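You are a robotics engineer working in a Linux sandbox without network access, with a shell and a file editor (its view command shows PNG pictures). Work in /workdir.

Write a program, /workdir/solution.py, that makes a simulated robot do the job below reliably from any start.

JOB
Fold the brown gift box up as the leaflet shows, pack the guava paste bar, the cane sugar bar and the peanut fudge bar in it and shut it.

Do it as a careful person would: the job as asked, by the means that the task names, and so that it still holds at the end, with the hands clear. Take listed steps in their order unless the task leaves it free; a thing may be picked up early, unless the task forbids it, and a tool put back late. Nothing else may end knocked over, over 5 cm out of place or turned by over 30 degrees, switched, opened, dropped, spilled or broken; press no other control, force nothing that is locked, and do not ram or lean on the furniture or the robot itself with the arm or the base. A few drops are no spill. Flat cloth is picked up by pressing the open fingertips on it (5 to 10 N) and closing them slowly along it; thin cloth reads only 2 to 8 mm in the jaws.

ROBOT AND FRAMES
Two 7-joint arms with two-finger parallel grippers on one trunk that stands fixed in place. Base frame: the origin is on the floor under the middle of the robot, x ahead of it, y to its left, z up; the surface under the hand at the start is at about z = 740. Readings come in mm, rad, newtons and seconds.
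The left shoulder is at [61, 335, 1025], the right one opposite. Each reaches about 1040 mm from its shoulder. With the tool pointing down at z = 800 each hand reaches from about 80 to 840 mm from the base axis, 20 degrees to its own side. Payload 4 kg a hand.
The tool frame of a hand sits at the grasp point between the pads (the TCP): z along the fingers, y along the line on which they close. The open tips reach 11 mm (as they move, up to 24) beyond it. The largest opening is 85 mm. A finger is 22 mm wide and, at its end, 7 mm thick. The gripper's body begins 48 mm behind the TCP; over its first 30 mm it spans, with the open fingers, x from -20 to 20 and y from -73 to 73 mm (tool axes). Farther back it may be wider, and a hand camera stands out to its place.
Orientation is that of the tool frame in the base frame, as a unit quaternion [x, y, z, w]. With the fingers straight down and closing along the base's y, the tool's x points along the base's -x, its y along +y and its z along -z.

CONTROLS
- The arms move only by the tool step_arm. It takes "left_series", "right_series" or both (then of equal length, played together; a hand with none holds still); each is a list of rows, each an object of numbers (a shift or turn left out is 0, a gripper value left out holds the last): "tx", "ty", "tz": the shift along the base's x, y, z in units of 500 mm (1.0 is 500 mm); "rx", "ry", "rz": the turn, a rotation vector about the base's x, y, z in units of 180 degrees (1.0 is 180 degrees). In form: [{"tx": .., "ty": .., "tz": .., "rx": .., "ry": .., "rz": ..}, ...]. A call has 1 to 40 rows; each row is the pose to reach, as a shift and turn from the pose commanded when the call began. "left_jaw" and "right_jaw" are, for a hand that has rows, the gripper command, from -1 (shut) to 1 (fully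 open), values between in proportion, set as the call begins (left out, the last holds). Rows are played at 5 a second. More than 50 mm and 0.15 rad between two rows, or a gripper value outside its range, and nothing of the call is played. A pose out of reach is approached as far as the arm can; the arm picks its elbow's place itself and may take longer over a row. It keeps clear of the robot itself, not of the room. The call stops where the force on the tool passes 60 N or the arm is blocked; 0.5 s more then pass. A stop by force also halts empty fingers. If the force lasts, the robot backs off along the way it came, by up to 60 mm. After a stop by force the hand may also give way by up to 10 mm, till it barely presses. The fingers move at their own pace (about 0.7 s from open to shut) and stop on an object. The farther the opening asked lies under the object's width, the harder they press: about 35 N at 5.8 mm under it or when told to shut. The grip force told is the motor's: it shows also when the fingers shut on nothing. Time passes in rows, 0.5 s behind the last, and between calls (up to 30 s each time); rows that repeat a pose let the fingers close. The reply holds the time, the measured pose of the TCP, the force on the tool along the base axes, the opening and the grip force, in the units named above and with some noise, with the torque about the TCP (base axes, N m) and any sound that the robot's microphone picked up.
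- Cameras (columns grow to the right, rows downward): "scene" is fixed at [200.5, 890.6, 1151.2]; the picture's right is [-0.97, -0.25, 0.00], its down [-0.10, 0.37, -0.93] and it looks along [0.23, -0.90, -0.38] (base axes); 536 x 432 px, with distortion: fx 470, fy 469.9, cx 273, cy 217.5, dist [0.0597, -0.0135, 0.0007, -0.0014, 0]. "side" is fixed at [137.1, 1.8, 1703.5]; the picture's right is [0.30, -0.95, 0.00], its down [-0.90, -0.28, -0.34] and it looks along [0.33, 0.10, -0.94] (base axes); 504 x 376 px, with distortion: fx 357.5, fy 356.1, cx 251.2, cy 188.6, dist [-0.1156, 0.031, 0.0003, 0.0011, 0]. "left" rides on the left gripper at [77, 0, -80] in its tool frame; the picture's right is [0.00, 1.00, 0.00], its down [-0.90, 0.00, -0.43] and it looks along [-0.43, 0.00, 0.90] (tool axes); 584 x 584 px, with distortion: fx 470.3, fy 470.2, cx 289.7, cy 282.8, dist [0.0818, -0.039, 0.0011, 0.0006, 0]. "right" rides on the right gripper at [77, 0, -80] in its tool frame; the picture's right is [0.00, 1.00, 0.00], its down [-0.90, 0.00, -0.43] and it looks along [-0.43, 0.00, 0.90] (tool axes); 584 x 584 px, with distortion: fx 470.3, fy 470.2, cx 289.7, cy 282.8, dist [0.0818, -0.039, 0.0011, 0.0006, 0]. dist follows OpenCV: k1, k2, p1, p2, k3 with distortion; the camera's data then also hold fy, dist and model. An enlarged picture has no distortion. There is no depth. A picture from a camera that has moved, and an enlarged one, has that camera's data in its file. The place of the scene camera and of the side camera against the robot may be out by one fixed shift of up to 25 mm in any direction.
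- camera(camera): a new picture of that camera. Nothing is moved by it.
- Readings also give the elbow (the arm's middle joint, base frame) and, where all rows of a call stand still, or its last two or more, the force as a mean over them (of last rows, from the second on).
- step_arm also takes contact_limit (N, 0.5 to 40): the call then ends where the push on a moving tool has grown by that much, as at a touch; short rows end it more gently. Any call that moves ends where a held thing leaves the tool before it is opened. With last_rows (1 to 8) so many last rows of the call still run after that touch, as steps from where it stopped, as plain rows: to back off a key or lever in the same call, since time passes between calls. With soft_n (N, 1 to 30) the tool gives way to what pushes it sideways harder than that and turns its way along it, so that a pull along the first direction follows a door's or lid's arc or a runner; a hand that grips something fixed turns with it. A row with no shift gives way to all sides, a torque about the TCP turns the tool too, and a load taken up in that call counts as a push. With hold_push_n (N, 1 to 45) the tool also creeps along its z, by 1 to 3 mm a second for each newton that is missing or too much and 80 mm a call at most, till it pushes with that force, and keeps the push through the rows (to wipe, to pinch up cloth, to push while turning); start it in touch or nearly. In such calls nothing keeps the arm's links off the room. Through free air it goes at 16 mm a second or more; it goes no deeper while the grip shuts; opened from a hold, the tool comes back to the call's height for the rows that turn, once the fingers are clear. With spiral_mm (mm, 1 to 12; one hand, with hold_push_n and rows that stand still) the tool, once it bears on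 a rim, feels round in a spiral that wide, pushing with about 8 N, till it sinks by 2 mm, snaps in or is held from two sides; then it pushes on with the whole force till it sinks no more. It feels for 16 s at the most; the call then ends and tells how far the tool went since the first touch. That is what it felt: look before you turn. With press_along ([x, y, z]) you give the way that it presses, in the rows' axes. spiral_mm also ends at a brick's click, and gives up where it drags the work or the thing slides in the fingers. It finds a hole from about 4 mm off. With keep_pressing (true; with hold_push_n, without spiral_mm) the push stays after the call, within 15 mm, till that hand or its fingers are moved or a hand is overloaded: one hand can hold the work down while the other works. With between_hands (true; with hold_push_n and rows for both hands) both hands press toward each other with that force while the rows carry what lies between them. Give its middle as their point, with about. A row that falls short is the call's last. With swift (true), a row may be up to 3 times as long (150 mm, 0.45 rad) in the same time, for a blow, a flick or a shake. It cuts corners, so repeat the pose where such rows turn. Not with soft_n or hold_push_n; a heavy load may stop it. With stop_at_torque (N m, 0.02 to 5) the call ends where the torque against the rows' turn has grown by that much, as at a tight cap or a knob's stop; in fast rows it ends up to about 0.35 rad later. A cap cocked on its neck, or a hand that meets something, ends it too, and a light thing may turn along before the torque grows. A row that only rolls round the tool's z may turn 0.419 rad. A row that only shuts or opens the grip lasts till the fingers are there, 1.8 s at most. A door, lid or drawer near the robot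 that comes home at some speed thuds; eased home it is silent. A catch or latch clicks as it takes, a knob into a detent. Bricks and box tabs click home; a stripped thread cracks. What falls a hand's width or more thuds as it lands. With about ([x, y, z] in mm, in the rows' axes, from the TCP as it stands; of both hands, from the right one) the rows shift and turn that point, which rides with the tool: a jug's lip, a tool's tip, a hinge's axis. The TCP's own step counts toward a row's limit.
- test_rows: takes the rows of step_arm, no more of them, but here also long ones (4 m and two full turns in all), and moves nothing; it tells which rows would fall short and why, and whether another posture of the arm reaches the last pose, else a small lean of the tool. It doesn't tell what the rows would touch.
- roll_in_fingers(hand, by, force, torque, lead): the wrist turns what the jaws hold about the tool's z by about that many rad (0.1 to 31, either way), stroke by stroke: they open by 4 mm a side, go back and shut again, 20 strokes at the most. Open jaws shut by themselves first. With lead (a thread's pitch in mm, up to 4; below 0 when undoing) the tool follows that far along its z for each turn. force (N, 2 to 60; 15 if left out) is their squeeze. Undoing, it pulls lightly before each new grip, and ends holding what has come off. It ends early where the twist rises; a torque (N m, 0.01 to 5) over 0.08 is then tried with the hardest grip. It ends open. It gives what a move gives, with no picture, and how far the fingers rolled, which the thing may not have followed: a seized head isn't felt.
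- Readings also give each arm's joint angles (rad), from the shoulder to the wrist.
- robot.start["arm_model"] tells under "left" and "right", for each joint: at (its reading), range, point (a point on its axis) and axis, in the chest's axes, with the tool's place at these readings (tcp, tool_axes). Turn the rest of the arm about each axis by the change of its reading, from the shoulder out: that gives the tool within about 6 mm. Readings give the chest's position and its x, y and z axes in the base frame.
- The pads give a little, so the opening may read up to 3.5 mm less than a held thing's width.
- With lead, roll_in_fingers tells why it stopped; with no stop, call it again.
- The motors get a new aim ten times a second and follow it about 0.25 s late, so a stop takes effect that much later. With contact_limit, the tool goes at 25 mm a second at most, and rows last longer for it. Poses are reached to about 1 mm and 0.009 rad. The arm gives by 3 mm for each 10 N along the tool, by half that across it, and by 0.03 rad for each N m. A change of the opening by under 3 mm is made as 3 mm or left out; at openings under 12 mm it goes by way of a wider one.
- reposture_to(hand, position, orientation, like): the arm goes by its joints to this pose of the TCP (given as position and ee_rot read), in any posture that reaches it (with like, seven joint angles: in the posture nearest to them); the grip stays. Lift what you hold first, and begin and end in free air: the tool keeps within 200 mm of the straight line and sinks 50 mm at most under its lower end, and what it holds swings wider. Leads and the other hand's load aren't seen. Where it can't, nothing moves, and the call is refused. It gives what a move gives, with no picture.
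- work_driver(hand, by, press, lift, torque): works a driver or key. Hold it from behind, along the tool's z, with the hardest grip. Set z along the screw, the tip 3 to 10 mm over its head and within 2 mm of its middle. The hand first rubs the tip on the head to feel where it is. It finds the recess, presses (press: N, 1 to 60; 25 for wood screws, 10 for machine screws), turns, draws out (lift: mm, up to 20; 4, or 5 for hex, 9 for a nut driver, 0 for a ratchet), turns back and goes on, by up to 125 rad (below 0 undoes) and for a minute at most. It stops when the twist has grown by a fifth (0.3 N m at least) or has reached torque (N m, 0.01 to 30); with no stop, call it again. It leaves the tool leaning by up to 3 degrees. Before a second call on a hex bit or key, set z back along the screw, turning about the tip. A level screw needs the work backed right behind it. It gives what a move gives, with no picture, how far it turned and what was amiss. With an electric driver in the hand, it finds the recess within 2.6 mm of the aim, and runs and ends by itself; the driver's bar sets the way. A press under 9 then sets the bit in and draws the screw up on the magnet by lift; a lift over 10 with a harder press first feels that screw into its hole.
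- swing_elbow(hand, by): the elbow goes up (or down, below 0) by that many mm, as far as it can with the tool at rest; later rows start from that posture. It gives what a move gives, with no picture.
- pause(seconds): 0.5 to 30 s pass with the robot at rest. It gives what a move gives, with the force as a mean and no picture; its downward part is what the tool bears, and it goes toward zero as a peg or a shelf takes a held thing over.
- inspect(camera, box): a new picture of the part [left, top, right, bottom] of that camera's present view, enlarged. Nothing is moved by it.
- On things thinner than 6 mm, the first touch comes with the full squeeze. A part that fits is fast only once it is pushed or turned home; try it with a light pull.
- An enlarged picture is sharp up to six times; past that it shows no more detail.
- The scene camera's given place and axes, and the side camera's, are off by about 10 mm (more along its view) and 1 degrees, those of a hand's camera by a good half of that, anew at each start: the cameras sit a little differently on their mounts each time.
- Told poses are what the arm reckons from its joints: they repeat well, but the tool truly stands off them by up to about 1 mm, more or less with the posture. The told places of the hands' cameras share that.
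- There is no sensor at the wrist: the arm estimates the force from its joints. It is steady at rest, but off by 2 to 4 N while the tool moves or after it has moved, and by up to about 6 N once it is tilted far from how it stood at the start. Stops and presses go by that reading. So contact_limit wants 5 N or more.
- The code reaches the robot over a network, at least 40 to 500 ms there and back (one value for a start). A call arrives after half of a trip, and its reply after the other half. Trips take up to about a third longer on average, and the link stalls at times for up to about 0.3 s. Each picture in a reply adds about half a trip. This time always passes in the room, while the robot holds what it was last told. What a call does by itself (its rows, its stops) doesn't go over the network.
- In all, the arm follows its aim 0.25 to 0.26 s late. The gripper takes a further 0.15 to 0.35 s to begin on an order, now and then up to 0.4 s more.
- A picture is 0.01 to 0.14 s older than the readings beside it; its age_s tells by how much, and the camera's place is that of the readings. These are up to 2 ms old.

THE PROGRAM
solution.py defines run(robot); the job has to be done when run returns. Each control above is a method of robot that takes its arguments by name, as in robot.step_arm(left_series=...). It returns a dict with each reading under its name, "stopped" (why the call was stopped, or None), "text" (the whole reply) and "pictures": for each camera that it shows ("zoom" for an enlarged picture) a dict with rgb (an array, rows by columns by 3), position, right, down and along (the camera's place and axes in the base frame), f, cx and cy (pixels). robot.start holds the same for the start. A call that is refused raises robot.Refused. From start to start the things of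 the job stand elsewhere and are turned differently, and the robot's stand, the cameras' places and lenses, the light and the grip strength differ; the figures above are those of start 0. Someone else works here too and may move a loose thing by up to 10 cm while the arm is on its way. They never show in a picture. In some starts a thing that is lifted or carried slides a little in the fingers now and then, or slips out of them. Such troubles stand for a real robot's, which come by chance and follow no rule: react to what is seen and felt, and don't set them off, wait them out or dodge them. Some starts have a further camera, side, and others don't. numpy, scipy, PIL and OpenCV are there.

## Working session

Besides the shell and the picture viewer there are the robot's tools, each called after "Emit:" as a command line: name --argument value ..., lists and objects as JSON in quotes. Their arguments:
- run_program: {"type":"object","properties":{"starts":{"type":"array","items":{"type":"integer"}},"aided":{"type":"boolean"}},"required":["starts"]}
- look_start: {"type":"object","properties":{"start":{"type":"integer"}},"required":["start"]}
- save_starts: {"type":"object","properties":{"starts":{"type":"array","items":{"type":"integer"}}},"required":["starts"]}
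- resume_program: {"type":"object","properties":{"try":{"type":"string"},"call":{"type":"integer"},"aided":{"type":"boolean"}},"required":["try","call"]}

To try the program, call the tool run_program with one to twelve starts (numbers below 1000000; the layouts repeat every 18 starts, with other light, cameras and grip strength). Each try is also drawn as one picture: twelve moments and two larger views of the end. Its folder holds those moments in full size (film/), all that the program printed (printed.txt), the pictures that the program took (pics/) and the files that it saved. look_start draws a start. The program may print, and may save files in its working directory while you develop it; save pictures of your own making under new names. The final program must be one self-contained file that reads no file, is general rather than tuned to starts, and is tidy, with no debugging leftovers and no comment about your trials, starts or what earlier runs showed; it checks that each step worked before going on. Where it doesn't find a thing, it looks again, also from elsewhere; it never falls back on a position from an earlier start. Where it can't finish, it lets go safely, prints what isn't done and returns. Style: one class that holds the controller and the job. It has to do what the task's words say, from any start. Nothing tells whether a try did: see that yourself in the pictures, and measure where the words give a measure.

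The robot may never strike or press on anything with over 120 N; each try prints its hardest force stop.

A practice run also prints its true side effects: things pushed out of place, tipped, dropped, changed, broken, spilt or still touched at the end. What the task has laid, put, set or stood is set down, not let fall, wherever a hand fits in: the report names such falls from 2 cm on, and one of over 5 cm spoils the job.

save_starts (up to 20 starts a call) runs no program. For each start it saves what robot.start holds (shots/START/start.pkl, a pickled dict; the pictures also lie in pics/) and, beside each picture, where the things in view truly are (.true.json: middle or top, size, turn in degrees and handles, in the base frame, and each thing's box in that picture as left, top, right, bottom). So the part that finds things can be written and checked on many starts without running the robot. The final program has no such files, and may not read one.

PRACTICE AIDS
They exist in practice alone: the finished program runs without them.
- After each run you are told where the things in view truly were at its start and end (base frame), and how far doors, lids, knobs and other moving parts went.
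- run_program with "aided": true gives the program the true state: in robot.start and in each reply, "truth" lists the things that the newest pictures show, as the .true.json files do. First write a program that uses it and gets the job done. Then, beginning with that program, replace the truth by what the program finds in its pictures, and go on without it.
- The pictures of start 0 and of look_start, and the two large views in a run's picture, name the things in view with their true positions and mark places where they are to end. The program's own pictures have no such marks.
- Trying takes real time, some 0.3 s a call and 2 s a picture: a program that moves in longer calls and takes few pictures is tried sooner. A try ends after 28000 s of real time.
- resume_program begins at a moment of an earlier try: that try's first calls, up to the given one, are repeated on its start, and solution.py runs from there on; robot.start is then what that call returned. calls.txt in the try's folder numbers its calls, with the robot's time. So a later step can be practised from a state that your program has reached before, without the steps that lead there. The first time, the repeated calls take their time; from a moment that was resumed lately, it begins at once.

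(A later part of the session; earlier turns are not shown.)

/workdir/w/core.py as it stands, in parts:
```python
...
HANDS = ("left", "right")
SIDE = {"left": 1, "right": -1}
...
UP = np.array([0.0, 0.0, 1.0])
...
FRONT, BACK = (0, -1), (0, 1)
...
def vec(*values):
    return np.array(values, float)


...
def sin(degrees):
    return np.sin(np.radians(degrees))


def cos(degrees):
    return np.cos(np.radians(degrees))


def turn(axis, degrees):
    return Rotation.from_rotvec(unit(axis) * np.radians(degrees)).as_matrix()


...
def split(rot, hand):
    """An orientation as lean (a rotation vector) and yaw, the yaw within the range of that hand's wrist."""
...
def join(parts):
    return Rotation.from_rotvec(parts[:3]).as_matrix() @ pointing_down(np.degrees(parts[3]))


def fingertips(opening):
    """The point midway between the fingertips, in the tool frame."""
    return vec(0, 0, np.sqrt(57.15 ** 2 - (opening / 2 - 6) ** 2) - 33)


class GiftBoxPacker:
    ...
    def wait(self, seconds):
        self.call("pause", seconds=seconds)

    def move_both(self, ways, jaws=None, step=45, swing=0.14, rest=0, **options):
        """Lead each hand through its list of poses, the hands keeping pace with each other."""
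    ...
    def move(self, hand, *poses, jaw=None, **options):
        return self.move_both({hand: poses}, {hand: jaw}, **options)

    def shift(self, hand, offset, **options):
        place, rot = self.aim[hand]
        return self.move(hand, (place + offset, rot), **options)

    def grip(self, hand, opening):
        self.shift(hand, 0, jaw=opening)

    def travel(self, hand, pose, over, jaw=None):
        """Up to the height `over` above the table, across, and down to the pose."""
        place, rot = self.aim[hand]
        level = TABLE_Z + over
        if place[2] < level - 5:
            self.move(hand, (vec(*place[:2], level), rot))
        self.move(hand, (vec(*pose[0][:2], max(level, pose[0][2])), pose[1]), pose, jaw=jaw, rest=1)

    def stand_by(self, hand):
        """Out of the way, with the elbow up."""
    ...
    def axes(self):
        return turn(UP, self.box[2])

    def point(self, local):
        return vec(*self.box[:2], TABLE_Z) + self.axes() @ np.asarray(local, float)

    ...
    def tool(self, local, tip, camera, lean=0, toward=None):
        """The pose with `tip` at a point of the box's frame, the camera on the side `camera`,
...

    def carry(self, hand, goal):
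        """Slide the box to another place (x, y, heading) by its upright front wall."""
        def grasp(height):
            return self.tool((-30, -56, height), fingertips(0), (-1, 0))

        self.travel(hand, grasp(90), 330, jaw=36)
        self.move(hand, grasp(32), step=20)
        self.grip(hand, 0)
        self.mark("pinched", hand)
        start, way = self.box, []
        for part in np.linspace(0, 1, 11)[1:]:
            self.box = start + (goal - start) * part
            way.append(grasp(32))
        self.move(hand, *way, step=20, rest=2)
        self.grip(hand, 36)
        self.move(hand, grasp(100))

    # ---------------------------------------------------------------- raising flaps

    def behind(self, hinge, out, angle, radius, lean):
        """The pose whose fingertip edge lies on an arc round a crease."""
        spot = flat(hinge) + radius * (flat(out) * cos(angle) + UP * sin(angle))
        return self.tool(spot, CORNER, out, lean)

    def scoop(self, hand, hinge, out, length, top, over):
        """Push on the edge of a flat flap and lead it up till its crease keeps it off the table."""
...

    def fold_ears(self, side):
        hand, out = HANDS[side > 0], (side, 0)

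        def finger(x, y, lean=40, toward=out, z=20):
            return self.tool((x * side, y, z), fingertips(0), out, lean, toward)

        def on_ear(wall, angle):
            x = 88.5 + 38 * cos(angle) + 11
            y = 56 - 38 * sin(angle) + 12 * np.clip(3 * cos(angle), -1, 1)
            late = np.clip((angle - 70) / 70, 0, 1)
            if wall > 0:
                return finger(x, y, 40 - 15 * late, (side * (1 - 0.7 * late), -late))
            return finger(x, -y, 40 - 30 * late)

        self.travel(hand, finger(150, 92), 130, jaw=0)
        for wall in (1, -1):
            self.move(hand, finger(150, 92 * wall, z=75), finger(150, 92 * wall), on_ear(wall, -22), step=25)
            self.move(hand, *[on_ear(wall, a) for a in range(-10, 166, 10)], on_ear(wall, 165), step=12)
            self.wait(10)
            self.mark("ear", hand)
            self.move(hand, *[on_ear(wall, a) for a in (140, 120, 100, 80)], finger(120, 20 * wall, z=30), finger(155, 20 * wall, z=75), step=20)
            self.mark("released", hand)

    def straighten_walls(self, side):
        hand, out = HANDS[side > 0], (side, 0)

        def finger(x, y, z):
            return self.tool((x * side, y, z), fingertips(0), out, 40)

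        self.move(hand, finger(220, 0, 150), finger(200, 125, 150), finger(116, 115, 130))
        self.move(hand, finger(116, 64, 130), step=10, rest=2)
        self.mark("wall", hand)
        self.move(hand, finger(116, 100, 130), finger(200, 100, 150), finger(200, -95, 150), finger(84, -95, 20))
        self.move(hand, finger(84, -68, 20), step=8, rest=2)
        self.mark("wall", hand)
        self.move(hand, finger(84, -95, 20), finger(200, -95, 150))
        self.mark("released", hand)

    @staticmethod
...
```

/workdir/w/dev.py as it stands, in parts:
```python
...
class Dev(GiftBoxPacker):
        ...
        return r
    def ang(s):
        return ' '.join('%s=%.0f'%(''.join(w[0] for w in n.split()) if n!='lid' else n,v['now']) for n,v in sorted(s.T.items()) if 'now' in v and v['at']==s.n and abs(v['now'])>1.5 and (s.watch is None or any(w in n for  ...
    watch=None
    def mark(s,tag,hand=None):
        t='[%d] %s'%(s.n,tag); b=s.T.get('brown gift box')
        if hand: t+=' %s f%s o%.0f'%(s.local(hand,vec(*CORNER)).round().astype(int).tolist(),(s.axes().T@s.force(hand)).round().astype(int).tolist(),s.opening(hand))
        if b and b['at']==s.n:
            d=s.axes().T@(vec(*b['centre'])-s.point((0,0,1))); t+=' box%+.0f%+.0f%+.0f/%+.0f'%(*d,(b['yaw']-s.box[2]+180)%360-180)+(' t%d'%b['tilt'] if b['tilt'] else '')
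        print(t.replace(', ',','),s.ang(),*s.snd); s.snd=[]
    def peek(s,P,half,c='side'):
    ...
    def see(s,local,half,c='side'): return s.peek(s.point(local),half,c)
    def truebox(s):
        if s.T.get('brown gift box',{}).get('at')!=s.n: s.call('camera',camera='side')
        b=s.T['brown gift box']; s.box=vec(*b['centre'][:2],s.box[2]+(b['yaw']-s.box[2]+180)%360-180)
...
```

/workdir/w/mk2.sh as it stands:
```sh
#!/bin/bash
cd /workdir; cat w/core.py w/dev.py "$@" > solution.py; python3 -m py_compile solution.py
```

Emit:
resume_program --try "025_start12" --call 97 --aided true

```text
start 12: the program ran to its end; ended at 415 s after 64 calls; force stops 0; side effects: sweets box is still touched; sweets box left side is still touched; picture: runs/026_start12/film.png
truly, at the start (base frame, mm): brown gift box middle [348.0, 34.0, 741.0], turned -86.0 degrees; guava paste bar middle [618.0, 421.0, 748.0], turned 15.0 degrees; brown gift box inside top [352.0, 35.0, 742.0], turned -86.0 degrees; cane sugar bar middle [454.0, 324.0, 748.0], turned 163.0 degrees; peanut fudge bar middle [565.0, -152.0, 748.0], turned 93.0 degrees; brown gift box right back ear middle [443.0, -72.0, 741.0], turned to 0.0 degrees (shut 90.0, open 0.0); brown gift box back wall middle [436.0, 41.0, 741.0], turned to -0.0 degrees (shut 90.0, open 0.0); brown gift box right lid wing middle [532.0, -58.0, 741.0], turned to 0.0 degrees (shut 90.0, open 0.0); brown gift box lid middle [523.0, 48.0, 741.0], turned to -0.0 degrees (shut 90.0, open 0.0); brown gift box right outer wall middle [358.0, -88.0, 741.0], turned to -0.0 degrees (shut 90.0, open 0.0); brown gift box right wall top middle [360.0, -123.0, 741.0], turned to 0.0 degrees (shut 90.0, open 0.0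); brown gift box right inner wall middle [363.0, -156.0, 741.0], turned to 0.0 degrees (shut 90.0, open 0.0); brown gift box tuck flap middle [606.0, 54.0, 741.0], turned to -0.0 degrees (shut 90.0, open 0.0); brown gift box left back ear middle [426.0, 154.0, 741.0], turned to 0.0 degrees (shut 90.0, open 0.0); brown gift box left lid wing middle [515.0, 154.0, 741.0], turned to 0.0 degrees (shut 90.0, open 0.0); brown gift box right front ear middle [271.0, -85.0, 741.0], turned to -0.0 degrees (shut 90.0, open 0.0)
truly, at the end (base frame, mm): brown gift box middle [480.0, 1.0, 741.0], turned -90.0 degrees; guava paste bar middle [618.0, 421.0, 748.0], turned 15.0 degrees; brown gift box inside top [484.0, 1.0, 742.0], turned -90.0 degrees; cane sugar bar middle [541.0, 489.0, 748.0], turned 90.0 degrees; peanut fudge bar middle [620.0, -470.0, 748.0], turned -90.0 degrees; brown gift box left outer wall middle [480.0, 124.0, 741.0], turned to -0.0 degrees (shut 90.0, open 0.0); brown gift box left front ear middle [421.0, 114.0, 771.0], turned to -1.3 degrees (shut 90.0, open 0.0); brown gift box left back ear middle [538.0, 114.0, 771.0], turned to -0.7 degrees (shut 90.0, open 0.0); brown gift box left wall top middle [480.0, 158.0, 741.0], turned to 0.2 degrees (shut 90.0, open 0.0); brown gift box front wall middle [422.0, 0.0, 773.0], turned to 86.1 degrees (shut 90.0, open 0.0); brown gift box back wall middle [538.0, 1.0, 773.0], turned to 86.4 degrees (shut 90.0, open 0.0); brown gift box left inner wall middle [479.0, 192.0, 741.0], turned to -0.0 degrees (shut 90.0, open 0.0); brown gift box left lid wing middle [542.0, 108.0, 861.0], turned to 0.1 degrees (shut 90.0, open 0.0); brown gift box lid middle [543.0, 1.0, 860.0], turned to 1.1 degrees (shut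 90.0, open 0.0); brown gift box right front ear middle [448.0, -88.0, 773.0], turned to 89.8 degrees (shut 90.0, open 0.0); brown gift box right back ear middle [514.0, -88.0, 773.0], turned to 87.7 degrees (shut 90.0, open 0.0)
truly, parts that move: brown gift box right back ear turns from 90 (shut) to 0 (open) degrees: 0 at the start, -11.5 to 148.9 on the way, 87.7 at the end; brown gift box back wall turns from 90 (shut) to 0 (open) degrees: -0 at the start, -0 to 146.1 on the way, 86.4 at the end; brown gift box right lid wing turns from 90 (shut) to 0 (open) degrees: 0 at the start, 0 to 1.5 on the way, 1.5 at the end; brown gift box lid turns from 90 (shut) to 0 (open) degrees: -0 at the start, -0 to 1.1 on the way, 1.1 at the end; brown gift box right outer wall turns from 90 (shut) to 0 (open) degrees: -0 at the start, -0 to 12.7 on the way, -0 at the end; brown gift box right wall top turns from 90 (shut) to 0 (open) degrees: 0 at the start, -0.1 to 10.6 on the way, 1.1 at the end; brown gift box right inner wall turns from 90 (shut) to 0 (open) degrees: 0 at the start, -0.1 to 135.7 on the way, 68.4 at the end; brown gift box tuck flap turns from 90 (shut) to 0 (open) degrees: -0 at the start, -2.5 to -0 on the way, -2.5 at the end
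[9] scooped [157,3,64] f[1,1,7] o0 box-4+0+0/+0 bw=83 fw=86 riw=88 tf=-2
[11] backed 7.5 [238,0,36] f[-3,0,1] o0 box-2+0+0/+0 bw=83 fw=86 riw=47 tf=-2
[480.   1. -90.]
[24] ear [52,34,21] f[0,0,0] o0 box+0+0+0/+0 bw=75 fw=76 rbe=148 rfe=-2
[25] released [146,19,82] f[-3,0,-1] o0 box+0+0+0/+0 bw=75 fw=76 rbe=88 riw=47
[28] ear [52,-34,22] f[0,2,0] o0 box+0+0+0/+0 bw=75 fw=73 rbe=88 rfe=152
[29] released [147,-20,82] f[-2,0,-1] o0 box+0+0+0/+0 bw=75 fw=73 rfe=91 riw=47
[34] pushed [80,0,99] f[-1,0,-1] o0 box+0+0+0/+0 bw=75 fw=73 rbe=88 rfe=91
[36] released [235,0,75] f[-3,0,0] o0 box+0+0+0/+0 bw=75 fw=73 riw=47
[38] wall [107,64,137] f[-2,1,0] o0 box+0+0+0/+0 bw=92 fw=73 rbe=88
[40] wall [76,-68,26] f[-1,-2,-1] o0 box+0+0+0/+0 bw=86 fw=91 rbe=88 rfe=91 riw=47
[41] released [191,-96,157] f[-3,0,-2] o0 box+0+0+0/+0 bw=86 fw=86 rbe=88 rfe=91
[46] comb [107,7,75] f[1,0,0] o63 box+0+0+0/+0 fw=86 rbe=88 rfe=91 riw=102 row=13 rwt=11
[47] comb [86,7,71] f[0,0,1] o62 box+0+0+0/+0 fw=86 rbe=88 rfe=91 riw=125 row=6 rwt=10
[48] comb [72,7,64] f[1,0,0] o62 box+0+0+0/+0 bw=86 fw=86 rbe=88 rfe=91 riw=136 row=3
[49] squeeze [66,7,59] f[0,0,1] o62 box+0+0+0/+0 bw=86 fw=86 rbe=88 rfe=91 riw=110
[50] squeeze [64,7,49] f[0,-1,0] o58 box+0+0+0/+0 bw=86 fw=86 rbe=88 rfe=91 riw=68
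[51] squeeze [67,7,40] f[-2,-1,-1] o52 box+0+0+0/+0 bw=86 fw=86 rbe=88 rfe=91 riw=68
[52] squeeze [72,7,31] f[-1,0,-1] o40 box+0+0+0/+0 bw=86 fw=86 rbe=88 rfe=91 riw=68
[53] squeeze [77,7,30] f[-2,1,-2] o30 box+0+0+0/+0 fw=86 rbe=88 rfe=91 riw=68
[54] squeeze [82,7,30] f[-2,1,-2] o20 box+0+0+0/+0 fw=86 rbe=88 rfe=91 riw=68
[55] squeeze [86,7,30] f[-2,-1,-2] o12 box+0+0+0/+0 fw=86 rbe=88 rfe=91 riw=68
[56] squeeze [90,7,30] f[-2,0,-1] o5 box+0+0+0/+0 fw=86 rbe=88 rfe=90 riw=68
[58] rolled box+0+0+0/+0 bw=86 fw=86 rbe=88 rfe=90 riw=68
[64] free box+0+0+0/+0 bw=86 fw=86 rbe=88 rfe=90
```

```bash
cd /workdir
python3 - <<'E'
s=open('w/core.py').read()
a=s.index('    def carry(')
b=s.index('    # ---------------------------------------------------------------- raising flaps')
s=s[:a]+'''    def at_front_wall(self, hand, height=32):
        return self.tool((-50 * SIDE[hand], -56, height), fingertips(0), (-SIDE[hand], 0))

    def pinch_front_wall(self, hand):
        self.travel(hand, self.at_front_wall(hand, 90), 330, jaw=36)
        self.move(hand, self.at_front_wall(hand), step=20)
        self.grip(hand, 0)
        self.mark("pinched", hand)

    def release_front_wall(self, hand):
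        self.grip(hand, 36)
        self.move(hand, self.at_front_wall(hand, 100))

    def carry(self, hand, goal):
        """Slide the box to another place (x, y, heading) by its pinched front wall."""
        start, way = self.box, []
        for part in np.linspace(0, 1, 11)[1:]:
            self.box = start + (goal - start) * part
            way.append(self.at_front_wall(hand))
        self.move(hand, *way, step=20, rest=2)

'''+s[b:]
a=s.index('    def straighten_walls(')
s=s[:a]+'''    def straighten_back_wall(self, side):
        hand = HANDS[side > 0]

        def finger(x, y, z):
            return self.tool((x * side, y, z), fingertips(0), (side, 0), 40)

        self.move(hand, finger(220, 20, 150), finger(200, 125, 150), finger(116, 115, 130))
        self.move(hand, finger(116, 64, 130), step=10, rest=2)
        self.mark("wall", hand)
        self.move(hand, finger(116, 100, 130), finger(240, 100, 150))

    @staticmethod
    def curled(side, outer, inner, along=48):
        """A point on the outside of the inner wall, for given bends of the outer wall and of the two creases above it."""
        x, z = 91.0, 1.0
        for length, angle in ((63.7, outer), (5, outer + inner / 2), (along, outer + inner), (1, outer + inner - 90)):
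            x, z = x + length * cos(angle), z + length * sin(angle)
        return vec(side * x, 0, z)

    def roll_side(self, side):
        hand, other = HANDS[::-side]

        def comb(spot, lean, opening, offset):
            return self.tool(spot + vec(0, -4, 0), fingertips(opening) + vec(0, side * offset, 0), FRONT, lean, (side, 0))

        def leading(spot, opening):
            return comb(spot, 50, opening, opening / 2 + 9)

        level = place, rot = self.aim[other]
        pivot, tip = self.point((-91 * side, 0, 0)), turn(self.axes()[:, 1], -8 * side)
        self.move(hand, comb(vec(270 * side, 0, 130), 20, 0, 0), leading(vec(250 * side, 0, 21), 0), jaw=0)
        self.move(other, (pivot + tip @ (place - pivot), tip @ rot), swing=0.04)
        self.mark("tipped", other)
        self.move(hand, leading(vec(212 * side, 0, 21), 0), step=12)
        self.move_both({other: [level], hand: [leading(self.curled(side, 18, 8), 0)]}, step=6)
        self.mark("under", hand)
        self.move(hand, *[leading(self.curled(side, outer, 8), 0) for outer in (28, 38, 48)], step=12)
        self.mark("comb", hand)
        self.move(hand, *[leading(self.curled(side, outer, 8), 62) for outer in (58, 68, 78)], step=12, jaw=62)
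        for bends in ((86, 15), (90, 30), (90, 45)):
            self.move(hand, leading(self.curled(side, *bends), 62), step=10)
            self.mark("comb", hand)
        for z, lean, opening in ((42, 42, 62), (38, 31, 58), (34, 20, 52), (30, 6, 40), (30, 0, 30), (30, 0, 20), (30, 0, 12), (30, 0, 4)):
            self.move(hand, comb(vec(92.5 * side, 0, z), lean, opening, -opening / 2), jaw=opening, step=10, swing=0.08, rest=2)
            self.mark("squeeze", hand)
'''
s=s.replace('''            self.move(hand, finger(150, 92 * wall, z=75), finger(150, 92 * wall), on_ear(wall, -22), step=25)''','''            self.move(hand, finger(165, 92 * wall), on_ear(wall, -22), step=25)''')
s=s.replace('''finger(120, 20 * wall, z=30), finger(155, 20 * wall, z=75), step=20)''','''finger(165, 20 * wall), step=20)''').replace('self.travel(hand, finger(150, 92), 130, jaw=0)','self.travel(hand, finger(165, 92), 130, jaw=0)')
open('w/core.py','w').write(s)
E
cat > w/f3.py <<'E'
def run(robot):
    s=Dev(robot)
    try:
        s.box=vec(480,0,-90); s.truebox(); s.see((140,0,30),70)
        s.move('left',s.at_front_wall('left',90),s.at_front_wall('left'),step=20); s.grip('left',0); s.truebox(); s.see((140,0,30),70)
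        s.fold_ears(1); s.straighten_back_wall(1); s.see((130,0,30),30)
        s.roll_side(1); s.see((90,0,30),100); s.mark('rolled')
        s.grip('right',42); s.shift('right',UP*80); s.stand_by('right'); s.see((90,0,30),100); s.mark('free')
    except Trouble as e: print('TROUBLE',s.n,e)
E
w/mk2.sh w/f3.py
```

```text
(no output)
```

Emit:
resume_program --try "025_start12" --call 97 --aided true

```text
start 12: the program ran to its end; ended at 368 s after 46 calls; force stops 0; side effects: sweets box front is still touched; picture: runs/027_start12/film.png
truly, at the start (base frame, mm): brown gift box middle [348.0, 34.0, 741.0], turned -86.0 degrees; guava paste bar middle [618.0, 421.0, 748.0], turned 15.0 degrees; brown gift box inside top [352.0, 35.0, 742.0], turned -86.0 degrees; cane sugar bar middle [454.0, 324.0, 748.0], turned 163.0 degrees; peanut fudge bar middle [565.0, -152.0, 748.0], turned 93.0 degrees; brown gift box right back ear middle [443.0, -72.0, 741.0], turned to 0.0 degrees (shut 90.0, open 0.0); brown gift box back wall middle [436.0, 41.0, 741.0], turned to -0.0 degrees (shut 90.0, open 0.0); brown gift box right lid wing middle [532.0, -58.0, 741.0], turned to 0.0 degrees (shut 90.0, open 0.0); brown gift box lid middle [523.0, 48.0, 741.0], turned to -0.0 degrees (shut 90.0, open 0.0); brown gift box right outer wall middle [358.0, -88.0, 741.0], turned to -0.0 degrees (shut 90.0, open 0.0); brown gift box right wall top middle [360.0, -123.0, 741.0], turned to 0.0 degrees (shut 90.0, open 0.0); brown gift box right inner wall middle [363.0, -156.0, 741.0], turned to 0.0 degrees (shut 90.0, open 0.0); brown gift box tuck flap middle [606.0, 54.0, 741.0], turned to -0.0 degrees (shut 90.0, open 0.0); brown gift box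 left back ear middle [426.0, 154.0, 741.0], turned to 0.0 degrees (shut 90.0, open 0.0); brown gift box left lid wing middle [515.0, 154.0, 741.0], turned to 0.0 degrees (shut 90.0, open 0.0); brown gift box right front ear middle [271.0, -85.0, 741.0], turned to -0.0 degrees (shut 90.0, open 0.0)
truly, at the end (base frame, mm): brown gift box middle [482.0, 3.0, 742.0], turned -90.0 degrees; guava paste bar middle [618.0, 421.0, 748.0], turned 15.0 degrees; brown gift box inside top [486.0, 4.0, 743.0], turned -90.0 degrees; cane sugar bar middle [541.0, 489.0, 748.0], turned 90.0 degrees; peanut fudge bar middle [620.0, -470.0, 748.0], turned -90.0 degrees; brown gift box front wall middle [426.0, 3.0, 774.0], turned to 89.8 degrees (shut 90.0, open 0.0); brown gift box left front ear middle [424.0, 116.0, 773.0], turned to -1.3 degrees (shut 90.0, open 0.0); brown gift box left outer wall middle [481.0, 126.0, 743.0], turned to 0.5 degrees (shut 90.0, open 0.0); brown gift box left wall top middle [481.0, 161.0, 744.0], turned to 1.2 degrees (shut 90.0, open 0.0); brown gift box back wall middle [552.0, 4.0, 771.0], turned to 64.0 degrees (shut 90.0, open 0.0); brown gift box right front ear middle [451.0, -86.0, 771.0], turned to 88.4 degrees (shut 90.0, open 0.0); brown gift box left back ear middle [551.0, 117.0, 770.0], turned to -0.6 degrees (shut 90.0, open 0.0); brown gift box left inner wall middle [480.0, 195.0, 746.0], turned to 0.2 degrees (shut 90.0, open 0.0); brown gift box right inner wall middle [482.0, -109.0, 814.0], turned to 65.3 degrees (shut 90.0, open 0.0); brown gift box right outer wall middle [482.0, -109.0, 765.0], turned to 48.1 degrees (shut 90.0, open 0.0); brown gift box lid middle [589.0, 3.0, 849.0], turned to 0.5 degrees (shut 90.0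, open 0.0)
truly, parts that move: brown gift box right back ear turns from 90 (shut) to 0 (open) degrees: 0 at the start, -0.7 to 90.1 on the way, 66.5 at the end; brown gift box back wall turns from 90 (shut) to 0 (open) degrees: -0 at the start, -0 to 91.8 on the way, 64 at the end; brown gift box right lid wing turns from 90 (shut) to 0 (open) degrees: 0 at the start, 0 to 0.7 on the way, 0.6 at the end; brown gift box lid turns from 90 (shut) to 0 (open) degrees: -0 at the start, -0 to 0.6 on the way, 0.5 at the end; brown gift box right outer wall turns from 90 (shut) to 0 (open) degrees: -0 at the start, -0 to 90.3 on the way, 48.1 at the end; brown gift box right wall top turns from 90 (shut) to 0 (open) degrees: 0 at the start, 0 to 64.6 on the way, 24.3 at the end; brown gift box right inner wall turns from 90 (shut) to 0 (open) degrees: 0 at the start, 0 to 114.4 on the way, 65.3 at the end; brown gift box tuck flap turns from 90 (shut) to 0 (open) degrees: -0 at the start, -2.5 to -0 on the way, -2.5 at the end
[10] ear [64,33,22] f[18,-2,6] o0 box-24+8+0/+8 bw=86 fw=91 rbe=89 rfe=-10
[11] released [157,20,28] f[-1,-1,0] o0 box-4+0+0/+0 bw=80 fw=90 rbe=55 rfe=-2
[14] ear [53,-32,24] f[3,5,1] o0 box-3-3+0/-2 bw=80 fw=90 rbe=55 rfe=148
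[15] released [157,-20,27] f[-2,-1,0] o0 box-4+0+0/+0 bw=80 fw=90 rbe=55 rfe=88
[17] wall [108,64,138] f[-1,0,-2] o0 box-4+0+0/+0 bw=92 fw=90 rbe=55 rfe=88
[23] tipped [-44,-56,40] f[0,0,2] o2 box-7+1+12/+0 t5 bw=85 fw=90 low=2 lwt=3 rfe=88
[25] under [206,7,36] f[1,1,-1] o0 box-6+1+2/+0 t1 bw=84 fw=90 rbe=55 rfe=88 riw=11 row=10 rwt=12
[26] comb [170,6,86] f[1,0,-1] o0 box-5+1+1/+0 t1 bw=72 fw=90 rbe=60 rfe=88 riw=13 row=32 rwt=22
[28] comb [108,7,83] f[0,-2,0] o62 box-5+1+1/+1 t1 bw=63 fw=90 rbe=74 rfe=88 riw=13 row=60 rwt=46
[29] comb [89,7,78] f[1,0,0] o63 box-5+1+1/+1 t1 bw=63 fw=90 rbe=78 rfe=88 riw=14 row=68 rwt=51
[30] comb [77,7,70] f[1,0,1] o63 box-5+1+1/+1 t1 bw=63 fw=90 rbe=81 rfe=89 riw=14 row=73 rwt=57
[31] squeeze [66,8,59] f[-1,-1,1] o63 box-4+1+1/+0 t1 bw=63 fw=90 rbe=86 rfe=89 riw=13 row=82 rwt=65
[32] squeeze [65,7,50] f[-1,-2,1] o59 box-4+1+1/+0 t1 bw=63 fw=90 rbe=87 rfe=89 riw=41 row=84 rwt=54
[33] squeeze [67,7,42] f[0,-1,4] o52 box-4+1+1/+0 t1 bw=63 fw=90 rbe=89 rfe=89 riw=87 row=87 rwt=25
[34] squeeze [69,7,37] f[-2,1,1] o41 box-3+1+1/+0 bw=63 fw=90 rbe=89 rfe=90 riw=109 row=90 rwt=18
[35] squeeze [72,7,35] f[-9,-1,11] o36 box-1+1+1/+0 bw=63 fw=90 rbe=90 rfe=90 riw=113 row=90 rwt=22
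[36] squeeze [76,7,35] f[-12,0,8] o33 box+1+1+1/+0 bw=63 fw=90 rbe=90 rfe=90 riw=114 row=90 rwt=24
[37] squeeze [79,7,35] f[-12,-1,9] o31 box+2+1+1/+0 bw=64 fw=89 rbe=90 rfe=90 riw=114 row=90 rwt=26
[38] squeeze [80,6,35] f[-16,-1,8] o30 box+4+1+1/+0 t1 bw=64 fw=89 rbe=90 rfe=90 riw=114 row=90 rwt=26
[40] rolled box+4+1+1/+0 t1 bw=64 fw=89 rbe=90 rfe=90 riw=114 row=90 rwt=27
[46] free box-3+1+1/+0 t1 bw=64 fw=90 rfe=88 riw=65 row=48
```

```bash
cd /workdir
python3 - <<'E'
s=open('w/core.py').read()
a=s.index('    def fold_ears(')
b=s.index('    def straighten_back_wall(')
s=s[:a]+'''    def fold_ears(self, side):
        hand = HANDS[side > 0]

        def finger(x, y, z=22, lean=40, swing=0.0):
            toward = vec(side * sin(lean), -swing, 0)
            return self.tool((x * side, y, z), fingertips(0), (side, 0), np.degrees(np.arcsin(np.linalg.norm(toward))), toward)

        def on_ear(wall, angle):
            x = 88.5 + 38 * cos(angle) + 11
            y = 56 - 38 * sin(angle) + 12 * np.clip(3 * cos(angle), -1, 1)
            late = np.clip((angle - 60) / 70, 0, 1)
            if wall > 0:
                return finger(x, y, 22 + 10 * late, 40 - 12 * late, (y + 3) / 88 * min(1, 2 * late))
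            return finger(x, -y, 22 + 10 * late, 40 - 30 * late)

        self.travel(hand, finger(165, 92), 130, jaw=0)
        for wall in (1, -1):
            self.move(hand, finger(165, 92 * wall), on_ear(wall, -22), step=25)
            self.move(hand, *[on_ear(wall, a) for a in range(-10, 166, 10)], on_ear(wall, 165), step=12)
            self.wait(10)
            self.mark("ear", hand)
            self.move(hand, *[on_ear(wall, a) for a in (140, 120, 100, 80)], finger(165, 20 * wall), step=20)
            self.mark("released", hand)

    def crease_side(self, side):
        """Roll the box over the edge of its base, so that the table bends the side flap up."""
        hand = HANDS[side > 0]
        place, rot = self.at_front_wall(hand)
        pivot = self.point((91 * side, 0, 0))
        way = [(pivot + UP * min(3, angle) + roll @ (place - pivot), roll @ rot)
               for angle in range(0, 61, 6) for roll in [turn(self.axes()[:, 1], angle * side)]]
        self.move(hand, *way, swing=0.11)
        self.wait(4)
        self.mark("rolled", hand)
        self.move(hand, *way[::-1], swing=0.11, rest=2)
        self.mark("level", hand)

'''+s[b:]
a=s.index('        level = place, rot = self.aim[other]')
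b=s.index('        self.move(hand, *[leading(self.curled(side, outer, 8), 62)')
s=s[:a]+'''        self.move(hand, comb(vec(280 * side, 0, 130), 20, 0, 0), leading(vec(250 * side, 0, 22), 0), jaw=0)
        self.move(hand, leading(vec(208 * side, 0, 22), 0), *[leading(self.curled(side, outer, 8), 0) for outer in (18, 28, 38, 48)], step=12)
        self.mark("comb", hand)
'''+s[b:]
s=s.replace('''    def roll_side(self, side):
        hand, other = HANDS[::-side]
''','''    def roll_side(self, side):
        hand = HANDS[side > 0]
''')
open('w/core.py','w').write(s)
E
cat > w/f3.py <<'E'
def run(robot):
    s=Dev(robot)
    try:
        s.box=vec(480,0,-90); s.truebox(); s.see((140,0,30),70)
        s.move('left',s.at_front_wall('left',90),s.at_front_wall('left'),step=20); s.grip('left',0); s.truebox(); s.see((140,0,30),70)
        s.fold_ears(1); s.release_front_wall('left'); s.stand_by('left'); s.pinch_front_wall('right'); s.see((-140,0,30),70)
        s.fold_ears(-1); s.stand_by('left'); s.see((140,0,30),70); s.crease_side(1); s.release_front_wall('right'); s.stand_by('right'); s.truebox(); print(s.box)
        s.pinch_front_wall('left'); s.see((-140,0,30),70); s.crease_side(-1); s.truebox(); print(s.box); s.see((130,0,30),30)
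        s.travel('right',s.tool((240,20,150),fingertips(0),(1,0),40),200,jaw=0); s.straighten_back_wall(1); s.see((130,0,30),30)
        s.roll_side(1); s.see((90,0,30),100); s.mark('rolled')
        s.grip('right',42); s.shift('right',UP*80); s.stand_by('right'); s.see((90,0,30),100); s.mark('free')
    except Trouble as e: print('TROUBLE',s.n,e)
E
w/mk2.sh w/f3.py
```

```text
(no output)
```

Emit:
resume_program --try "025_start12" --call 97 --aided true

```text
start 12: the program ran to its end; ended at 462 s after 85 calls; force stops 0; side effects: sweets box front is still touched; picture: runs/028_start12/film.png
truly, at the start (base frame, mm): brown gift box middle [348.0, 34.0, 741.0], turned -86.0 degrees; guava paste bar middle [618.0, 421.0, 748.0], turned 15.0 degrees; brown gift box inside top [352.0, 35.0, 742.0], turned -86.0 degrees; cane sugar bar middle [454.0, 324.0, 748.0], turned 163.0 degrees; peanut fudge bar middle [565.0, -152.0, 748.0], turned 93.0 degrees; brown gift box right back ear middle [443.0, -72.0, 741.0], turned to 0.0 degrees (shut 90.0, open 0.0); brown gift box back wall middle [436.0, 41.0, 741.0], turned to -0.0 degrees (shut 90.0, open 0.0); brown gift box right lid wing middle [532.0, -58.0, 741.0], turned to 0.0 degrees (shut 90.0, open 0.0); brown gift box lid middle [523.0, 48.0, 741.0], turned to -0.0 degrees (shut 90.0, open 0.0); brown gift box right outer wall middle [358.0, -88.0, 741.0], turned to -0.0 degrees (shut 90.0, open 0.0); brown gift box right wall top middle [360.0, -123.0, 741.0], turned to 0.0 degrees (shut 90.0, open 0.0); brown gift box right inner wall middle [363.0, -156.0, 741.0], turned to 0.0 degrees (shut 90.0, open 0.0); brown gift box tuck flap middle [606.0, 54.0, 741.0], turned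 to -0.0 degrees (shut 90.0, open 0.0); brown gift box left back ear middle [426.0, 154.0, 741.0], turned to 0.0 degrees (shut 90.0, open 0.0); brown gift box left lid wing middle [515.0, 154.0, 741.0], turned to 0.0 degrees (shut 90.0, open 0.0); brown gift box right front ear middle [271.0, -85.0, 741.0], turned to -0.0 degrees (shut 90.0, open 0.0)
truly, at the end (base frame, mm): brown gift box middle [482.0, 0.0, 741.0], turned -90.0 degrees; guava paste bar middle [618.0, 421.0, 748.0], turned 15.0 degrees; brown gift box inside top [486.0, 0.0, 742.0], turned -90.0 degrees; cane sugar bar middle [541.0, 489.0, 748.0], turned 90.0 degrees; peanut fudge bar middle [620.0, -470.0, 748.0], turned -90.0 degrees; brown gift box left front ear middle [451.0, 86.0, 771.0], turned to 96.2 degrees (shut 90.0, open 0.0); brown gift box front wall middle [426.0, 0.0, 773.0], turned to 90.0 degrees (shut 90.0, open 0.0); brown gift box left outer wall middle [482.0, 121.0, 754.0], turned to 23.7 degrees (shut 90.0, open 0.0); brown gift box left back ear middle [519.0, 95.0, 775.0], turned to 76.2 degrees (shut 90.0, open 0.0); brown gift box back wall middle [544.0, 1.0, 773.0], turned to 80.3 degrees (shut 90.0, open 0.0); brown gift box right front ear middle [451.0, -88.0, 771.0], turned to 89.7 degrees (shut 90.0, open 0.0); brown gift box left inner wall middle [482.0, 183.0, 782.0], turned to 0.9 degrees (shut 90.0, open 0.0); brown gift box lid middle [557.0, 1.0, 858.0], turned to 1.0 degrees (shut 90.0, open 0.0); brown gift box left lid wing middle [557.0, 107.0, 859.0], turned to 0.1 degrees (shut 90.0, open 0.0); brown gift box right inner wall middle [482.0, -104.0, 811.0], turned to 67.3 degrees (shut 90.0, open 0.0); brown gift box right back ear middle [519.0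, -92.0, 775.0], turned to 81.0 degrees (shut 90.0, open 0.0)
truly, parts that move: brown gift box right back ear turns from 90 (shut) to 0 (open) degrees: 0 at the start, -0.7 to 136.6 on the way, 81 at the end; brown gift box back wall turns from 90 (shut) to 0 (open) degrees: -0 at the start, -0 to 86.4 on the way, 80.3 at the end; brown gift box right lid wing turns from 90 (shut) to 0 (open) degrees: 0 at the start, 0 to 5.5 on the way, 1.3 at the end; brown gift box lid turns from 90 (shut) to 0 (open) degrees: -0 at the start, -0 to 5.2 on the way, 1 at the end; brown gift box right outer wall turns from 90 (shut) to 0 (open) degrees: -0 at the start, -0 to 90.5 on the way, 51 at the end; brown gift box right wall top turns from 90 (shut) to 0 (open) degrees: 0 at the start, 0 to 68.8 on the way, 32.8 at the end; brown gift box right inner wall turns from 90 (shut) to 0 (open) degrees: 0 at the start, 0 to 121.8 on the way, 67.3 at the end; brown gift box tuck flap turns from 90 (shut) to 0 (open) degrees: -0 at the start, -2.5 to -0 on the way, -2.5 at the end
[3,0,0] o0 box+1-0+0/+0 bw=67 fw=90 lbe=137 rbe=65 rfe=98
[30] released [-156,20,29] f[2,0,-1] o0 box+1-0+0/+0 fw=90 lbe=65 rbe=65 rfe=98
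[33] ear [-51,-34,33] f[1,1,-1] o0 box+1-0+0/+0 bw=67 fw=90 lbe=65 lfe=163 rbe=65 rfe=98
[34] released [-156,-21,28] f[2,0,-1] o0 box+1-0+0/+0 bw=67 fw=90 lbe=65 lfe=97 rbe=65 rfe=98
[40] rolled [92,-56,64] f[-3,0,0] o2 box+45-0+80/+0 t60 bw=68 fw=90 lbe=66 lfe=97 rbe=75 rfe=97 row=58
[41] level [39,-55,34] f[0,-1,3] o2 box+2+1+0/+0 bw=69 fw=90 lbe=66 lfe=97 rbe=75 rfe=97 row=29
[482.  -2. -90.]
[49] pinched [-38,-56,31] f[1,0,2] o2 box-1+0+0/+0 bw=69 fw=90 lbe=66 lfe=97 rbe=75 rfe=97
[53] rolled [-93,-56,64] f[3,0,0] o2 box-47+0+78/+0 t59 bw=69 fw=89 lbe=76 lfe=96 low=59 rbe=75 rfe=97
[54] level [-39,-55,32] f[0,0,3] o2 box-2+1+0/+0 bw=70 fw=90 lbe=76 lfe=96 low=30 rbe=75 rfe=97
[483.   0. -90.]
[59] wall [108,64,138] f[-1,3,1] o0 box-0-1+1/+0 t1 bw=86 fw=91 lbe=76 lfe=96 low=24 lid=5 rbe=75 rfe=97 rlw=6
[65] comb [170,7,85] f[0,0,-2] o0 box-1+0+0/+0 fw=90 lbe=76 lfe=96 low=24 rbe=79 rfe=97 riw=3 row=49 rwt=4
[67] comb [108,7,83] f[-1,0,0] o62 box-1+0+0/+0 fw=90 lbe=76 lfe=96 low=24 rbe=88 rfe=97 riw=5 row=86 rwt=6
[68] comb [88,7,79] f[0,0,1] o62 box-1+0+0/+0 fw=90 lbe=76 lfe=96 low=24 rbe=91 rfe=97 riw=12 row=90 rwt=14
[69] comb [77,7,70] f[1,-1,1] o62 box-1+0+0/+0 fw=90 lbe=76 lfe=96 low=24 rbe=92 rfe=97 riw=14 row=90 rwt=28
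[70] squeeze [65,7,60] f[0,-2,0] o62 box-1+0+0/+0 bw=78 fw=90 lbe=76 lfe=96 low=24 rbe=94 rfe=97 riw=13 row=90 rwt=53
[71] squeeze [65,7,50] f[0,-1,1] o58 box-1+0+0/+0 bw=78 fw=90 lbe=76 lfe=96 low=24 rbe=98 rfe=97 riw=18 row=90 rwt=69
[72] squeeze [67,7,41] f[-1,0,0] o52 box-1+0+0/+0 bw=78 fw=90 lbe=76 lfe=96 low=24 rbe=96 rfe=97 riw=47 row=90 rwt=61
[73] squeeze [72,7,32] f[-1,1,1] o41 box+0+0+0/+0 bw=79 fw=90 lbe=76 lfe=96 low=24 rbe=91 rfe=97 riw=77 row=89 rwt=56
[74] squeeze [77,7,31] f[-1,-1,0] o30 box+0+0+0/+0 bw=79 fw=90 lbe=76 lfe=96 low=24 rbe=89 rfe=95 riw=93 row=89 rwt=54
[75] squeeze [82,7,31] f[-3,0,-1] o20 box-0-1+0/+0 bw=79 fw=90 lbe=76 lfe=96 low=24 rbe=89 rfe=92 riw=107 row=89 rwt=51
[76] squeeze [85,7,31] f[-5,1,0] o14 box-0-1+0/+0 bw=80 fw=90 lbe=76 lfe=96 low=24 rbe=89 rfe=90 riw=116 row=90 rwt=51
[77] squeeze [89,7,31] f[-4,1,-2] o7 box+2-1+0/+0 bw=80 fw=90 lbe=76 lfe=96 low=24 rbe=90 rfe=90 riw=122 row=90 rwt=56
[79] rolled box+2-1+0/+0 bw=80 fw=90 lbe=76 lfe=96 low=24 rbe=90 rfe=90 riw=122 row=90 rwt=56
[85] free box-0-1+0/+0 bw=80 fw=90 lbe=76 lfe=96 low=24 rfe=90 riw=67
```

```bash
cd /workdir
head -12 runs/028_start12/printed.txt; ls runs/028_start12/pics | tail -8
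```

```text
[10] ear [53,33,37] f[-1,0,-1] o0 box+0+0+0/+0 bw=67 fw=90 rbe=137
[11] released [156,20,29] f[-3,-1,0] o0 box+0+0+0/+0 bw=67 fw=90 rbe=65
[14] ear [52,-34,34] f[0,1,0] o0 box+0+0+0/+0 bw=67 fw=90 rbe=65 rfe=165
[15] released [157,-20,29] f[-3,-1,0] o0 box+0+0+0/+0 bw=67 fw=90 rbe=65 rfe=98
[23] pinched [39,-56,32] f[-2,0,0] o2 box+1-0+0/+0 bw=67 fw=90 rbe=65 rfe=98
[29] ear [-53,33,37] f[3,0,0] o0 box+1-0+0/+0 bw=67 fw=90 lbe=137 rbe=65 rfe=98
[30] released [-156,20,29] f[2,0,-1] o0 box+1-0+0/+0 fw=90 lbe=65 rbe=65 rfe=98
[33] ear [-51,-34,33] f[1,1,-1] o0 box+1-0+0/+0 bw=67 fw=90 lbe=65 lfe=163 rbe=65 rfe=98
[34] released [-156,-21,28] f[2,0,-1] o0 box+1-0+0/+0 bw=67 fw=90 lbe=65 lfe=97 rbe=65 rfe=98
[40] rolled [92,-56,64] f[-3,0,0] o2 box+45-0+80/+0 t60 bw=68 fw=90 lbe=66 lfe=97 rbe=75 rfe=97 row=58
[41] level [39,-55,34] f[0,-1,3] o2 box+2+1+0/+0 bw=69 fw=90 lbe=66 lfe=97 rbe=75 rfe=97 row=29
[482.  -2. -90.]
217_side.json
217_side.png
218_zoom.json
218_zoom.png
224_side.json
224_side.png
225_zoom.json
225_zoom.png
```

```bash
cd /workdir && python3 - <<'E'
s=open('w/core.py').read()
a=s.index('        def on_ear(wall, angle):')
b=s.index('        self.travel(hand, finger(165, 92), 130, jaw=0)')
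s=s[:a]+'''        def on_ear(wall, angle):
            x = 88.5 + 36 * cos(angle) + 11
            y = 56 - 36 * sin(angle) + 12 * np.clip(3 * cos(angle), -1, 1)
            late = np.clip((angle - 60) / 70, 0, 1)
            if wall > 0:
                return finger(x, y, 17, 40 - 12 * late, (y + 3) / 88 * min(1, 2 * late))
            return finger(x, -y, 17 + 15 * late, 40 - 30 * late)

'''+s[b:]
s=s.replace('''        for wall in (1, -1):
            self.move(hand, finger(165, 92 * wall), on_ear(wall, -22), step=25)
            self.move(hand, *[on_ear(wall, a) for a in range(-10, 166, 10)], on_ear(wall, 165), step=12)''','''        for wall, top in ((1, 166), (-1, 155)):
            self.move(hand, finger(165, 92 * wall), on_ear(wall, -22), step=25)
            self.move(hand, *[on_ear(wall, a) for a in np.linspace(-10, top, 18)], step=12)''')
open('w/core.py','w').write(s)
s=open('w/dev.py').read()
s=s.replace("print(t.replace(', ',','),s.ang(),*s.snd); s.snd=[]","print(t.replace(', ',','),s.ang(),*s.snd); s.snd=[]")
s=s.replace('''    def ang(s):
        return ' '.join('%s=%.0f'%(''.join(w[0] for w in n.split()) if n!='lid' else n,v['now']) for n,v in sorted(s.T.items()) if 'now' in v and v['at']==s.n and abs(v['now'])>1.5 and (s.watch is None or any(w in n for w in s.watch)))''','''    shown={}
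    def ang(s):
        out=[]
        for n,v in sorted(s.T.items()):
            if 'now' in v and abs(v['now']-s.shown.get(n,0))>=1:
                s.shown[n]=v['now']; out.append('%s=%.0f'%(''.join(w[0] for w in n.split()) if n!='lid' else n,v['now'])+('' if v['at']==s.n else '?'))
        return ' '.join(out)''')
open('w/dev.py','w').write(s)
E
cat > w/f3.py <<'E'
def run(robot):
    s=Dev(robot)
    try:
        s.box=vec(480,0,-90); s.truebox(); s.see((140,0,30),70)
        s.move('left',s.at_front_wall('left',90),s.at_front_wall('left'),step=20); s.grip('left',0); s.truebox(); s.see((140,0,30),70)
        s.fold_ears(1); s.release_front_wall('left'); s.stand_by('left'); s.pinch_front_wall('right'); s.see((-140,0,30),70)
        s.fold_ears(-1); s.straighten_back_wall(-1); s.stand_by('left'); s.see((140,0,30),70); s.crease_side(1); s.release_front_wall('right'); s.stand_by('right'); s.truebox(); print(s.box)
        s.pinch_front_wall('left'); s.see((-140,0,30),70); s.crease_side(-1); s.truebox(); print(s.box); s.see((130,0,30),30)
        s.roll_side(1); s.see((90,0,30),100); s.mark('rolled')
        s.release_front_wall('left'); s.move('left',s.at_front_wall('left',200)); s.see((-130,0,30),30); s.roll_side(-1)
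        for h in HANDS: s.grip(h,42); s.shift(h,UP*80); s.stand_by(h)
        s.see((0,0,30),130); s.mark('free')
    except Trouble as e: print('TROUBLE',s.n,e)
E
w/mk2.sh w/f3.py
```

```text
(no output)
```

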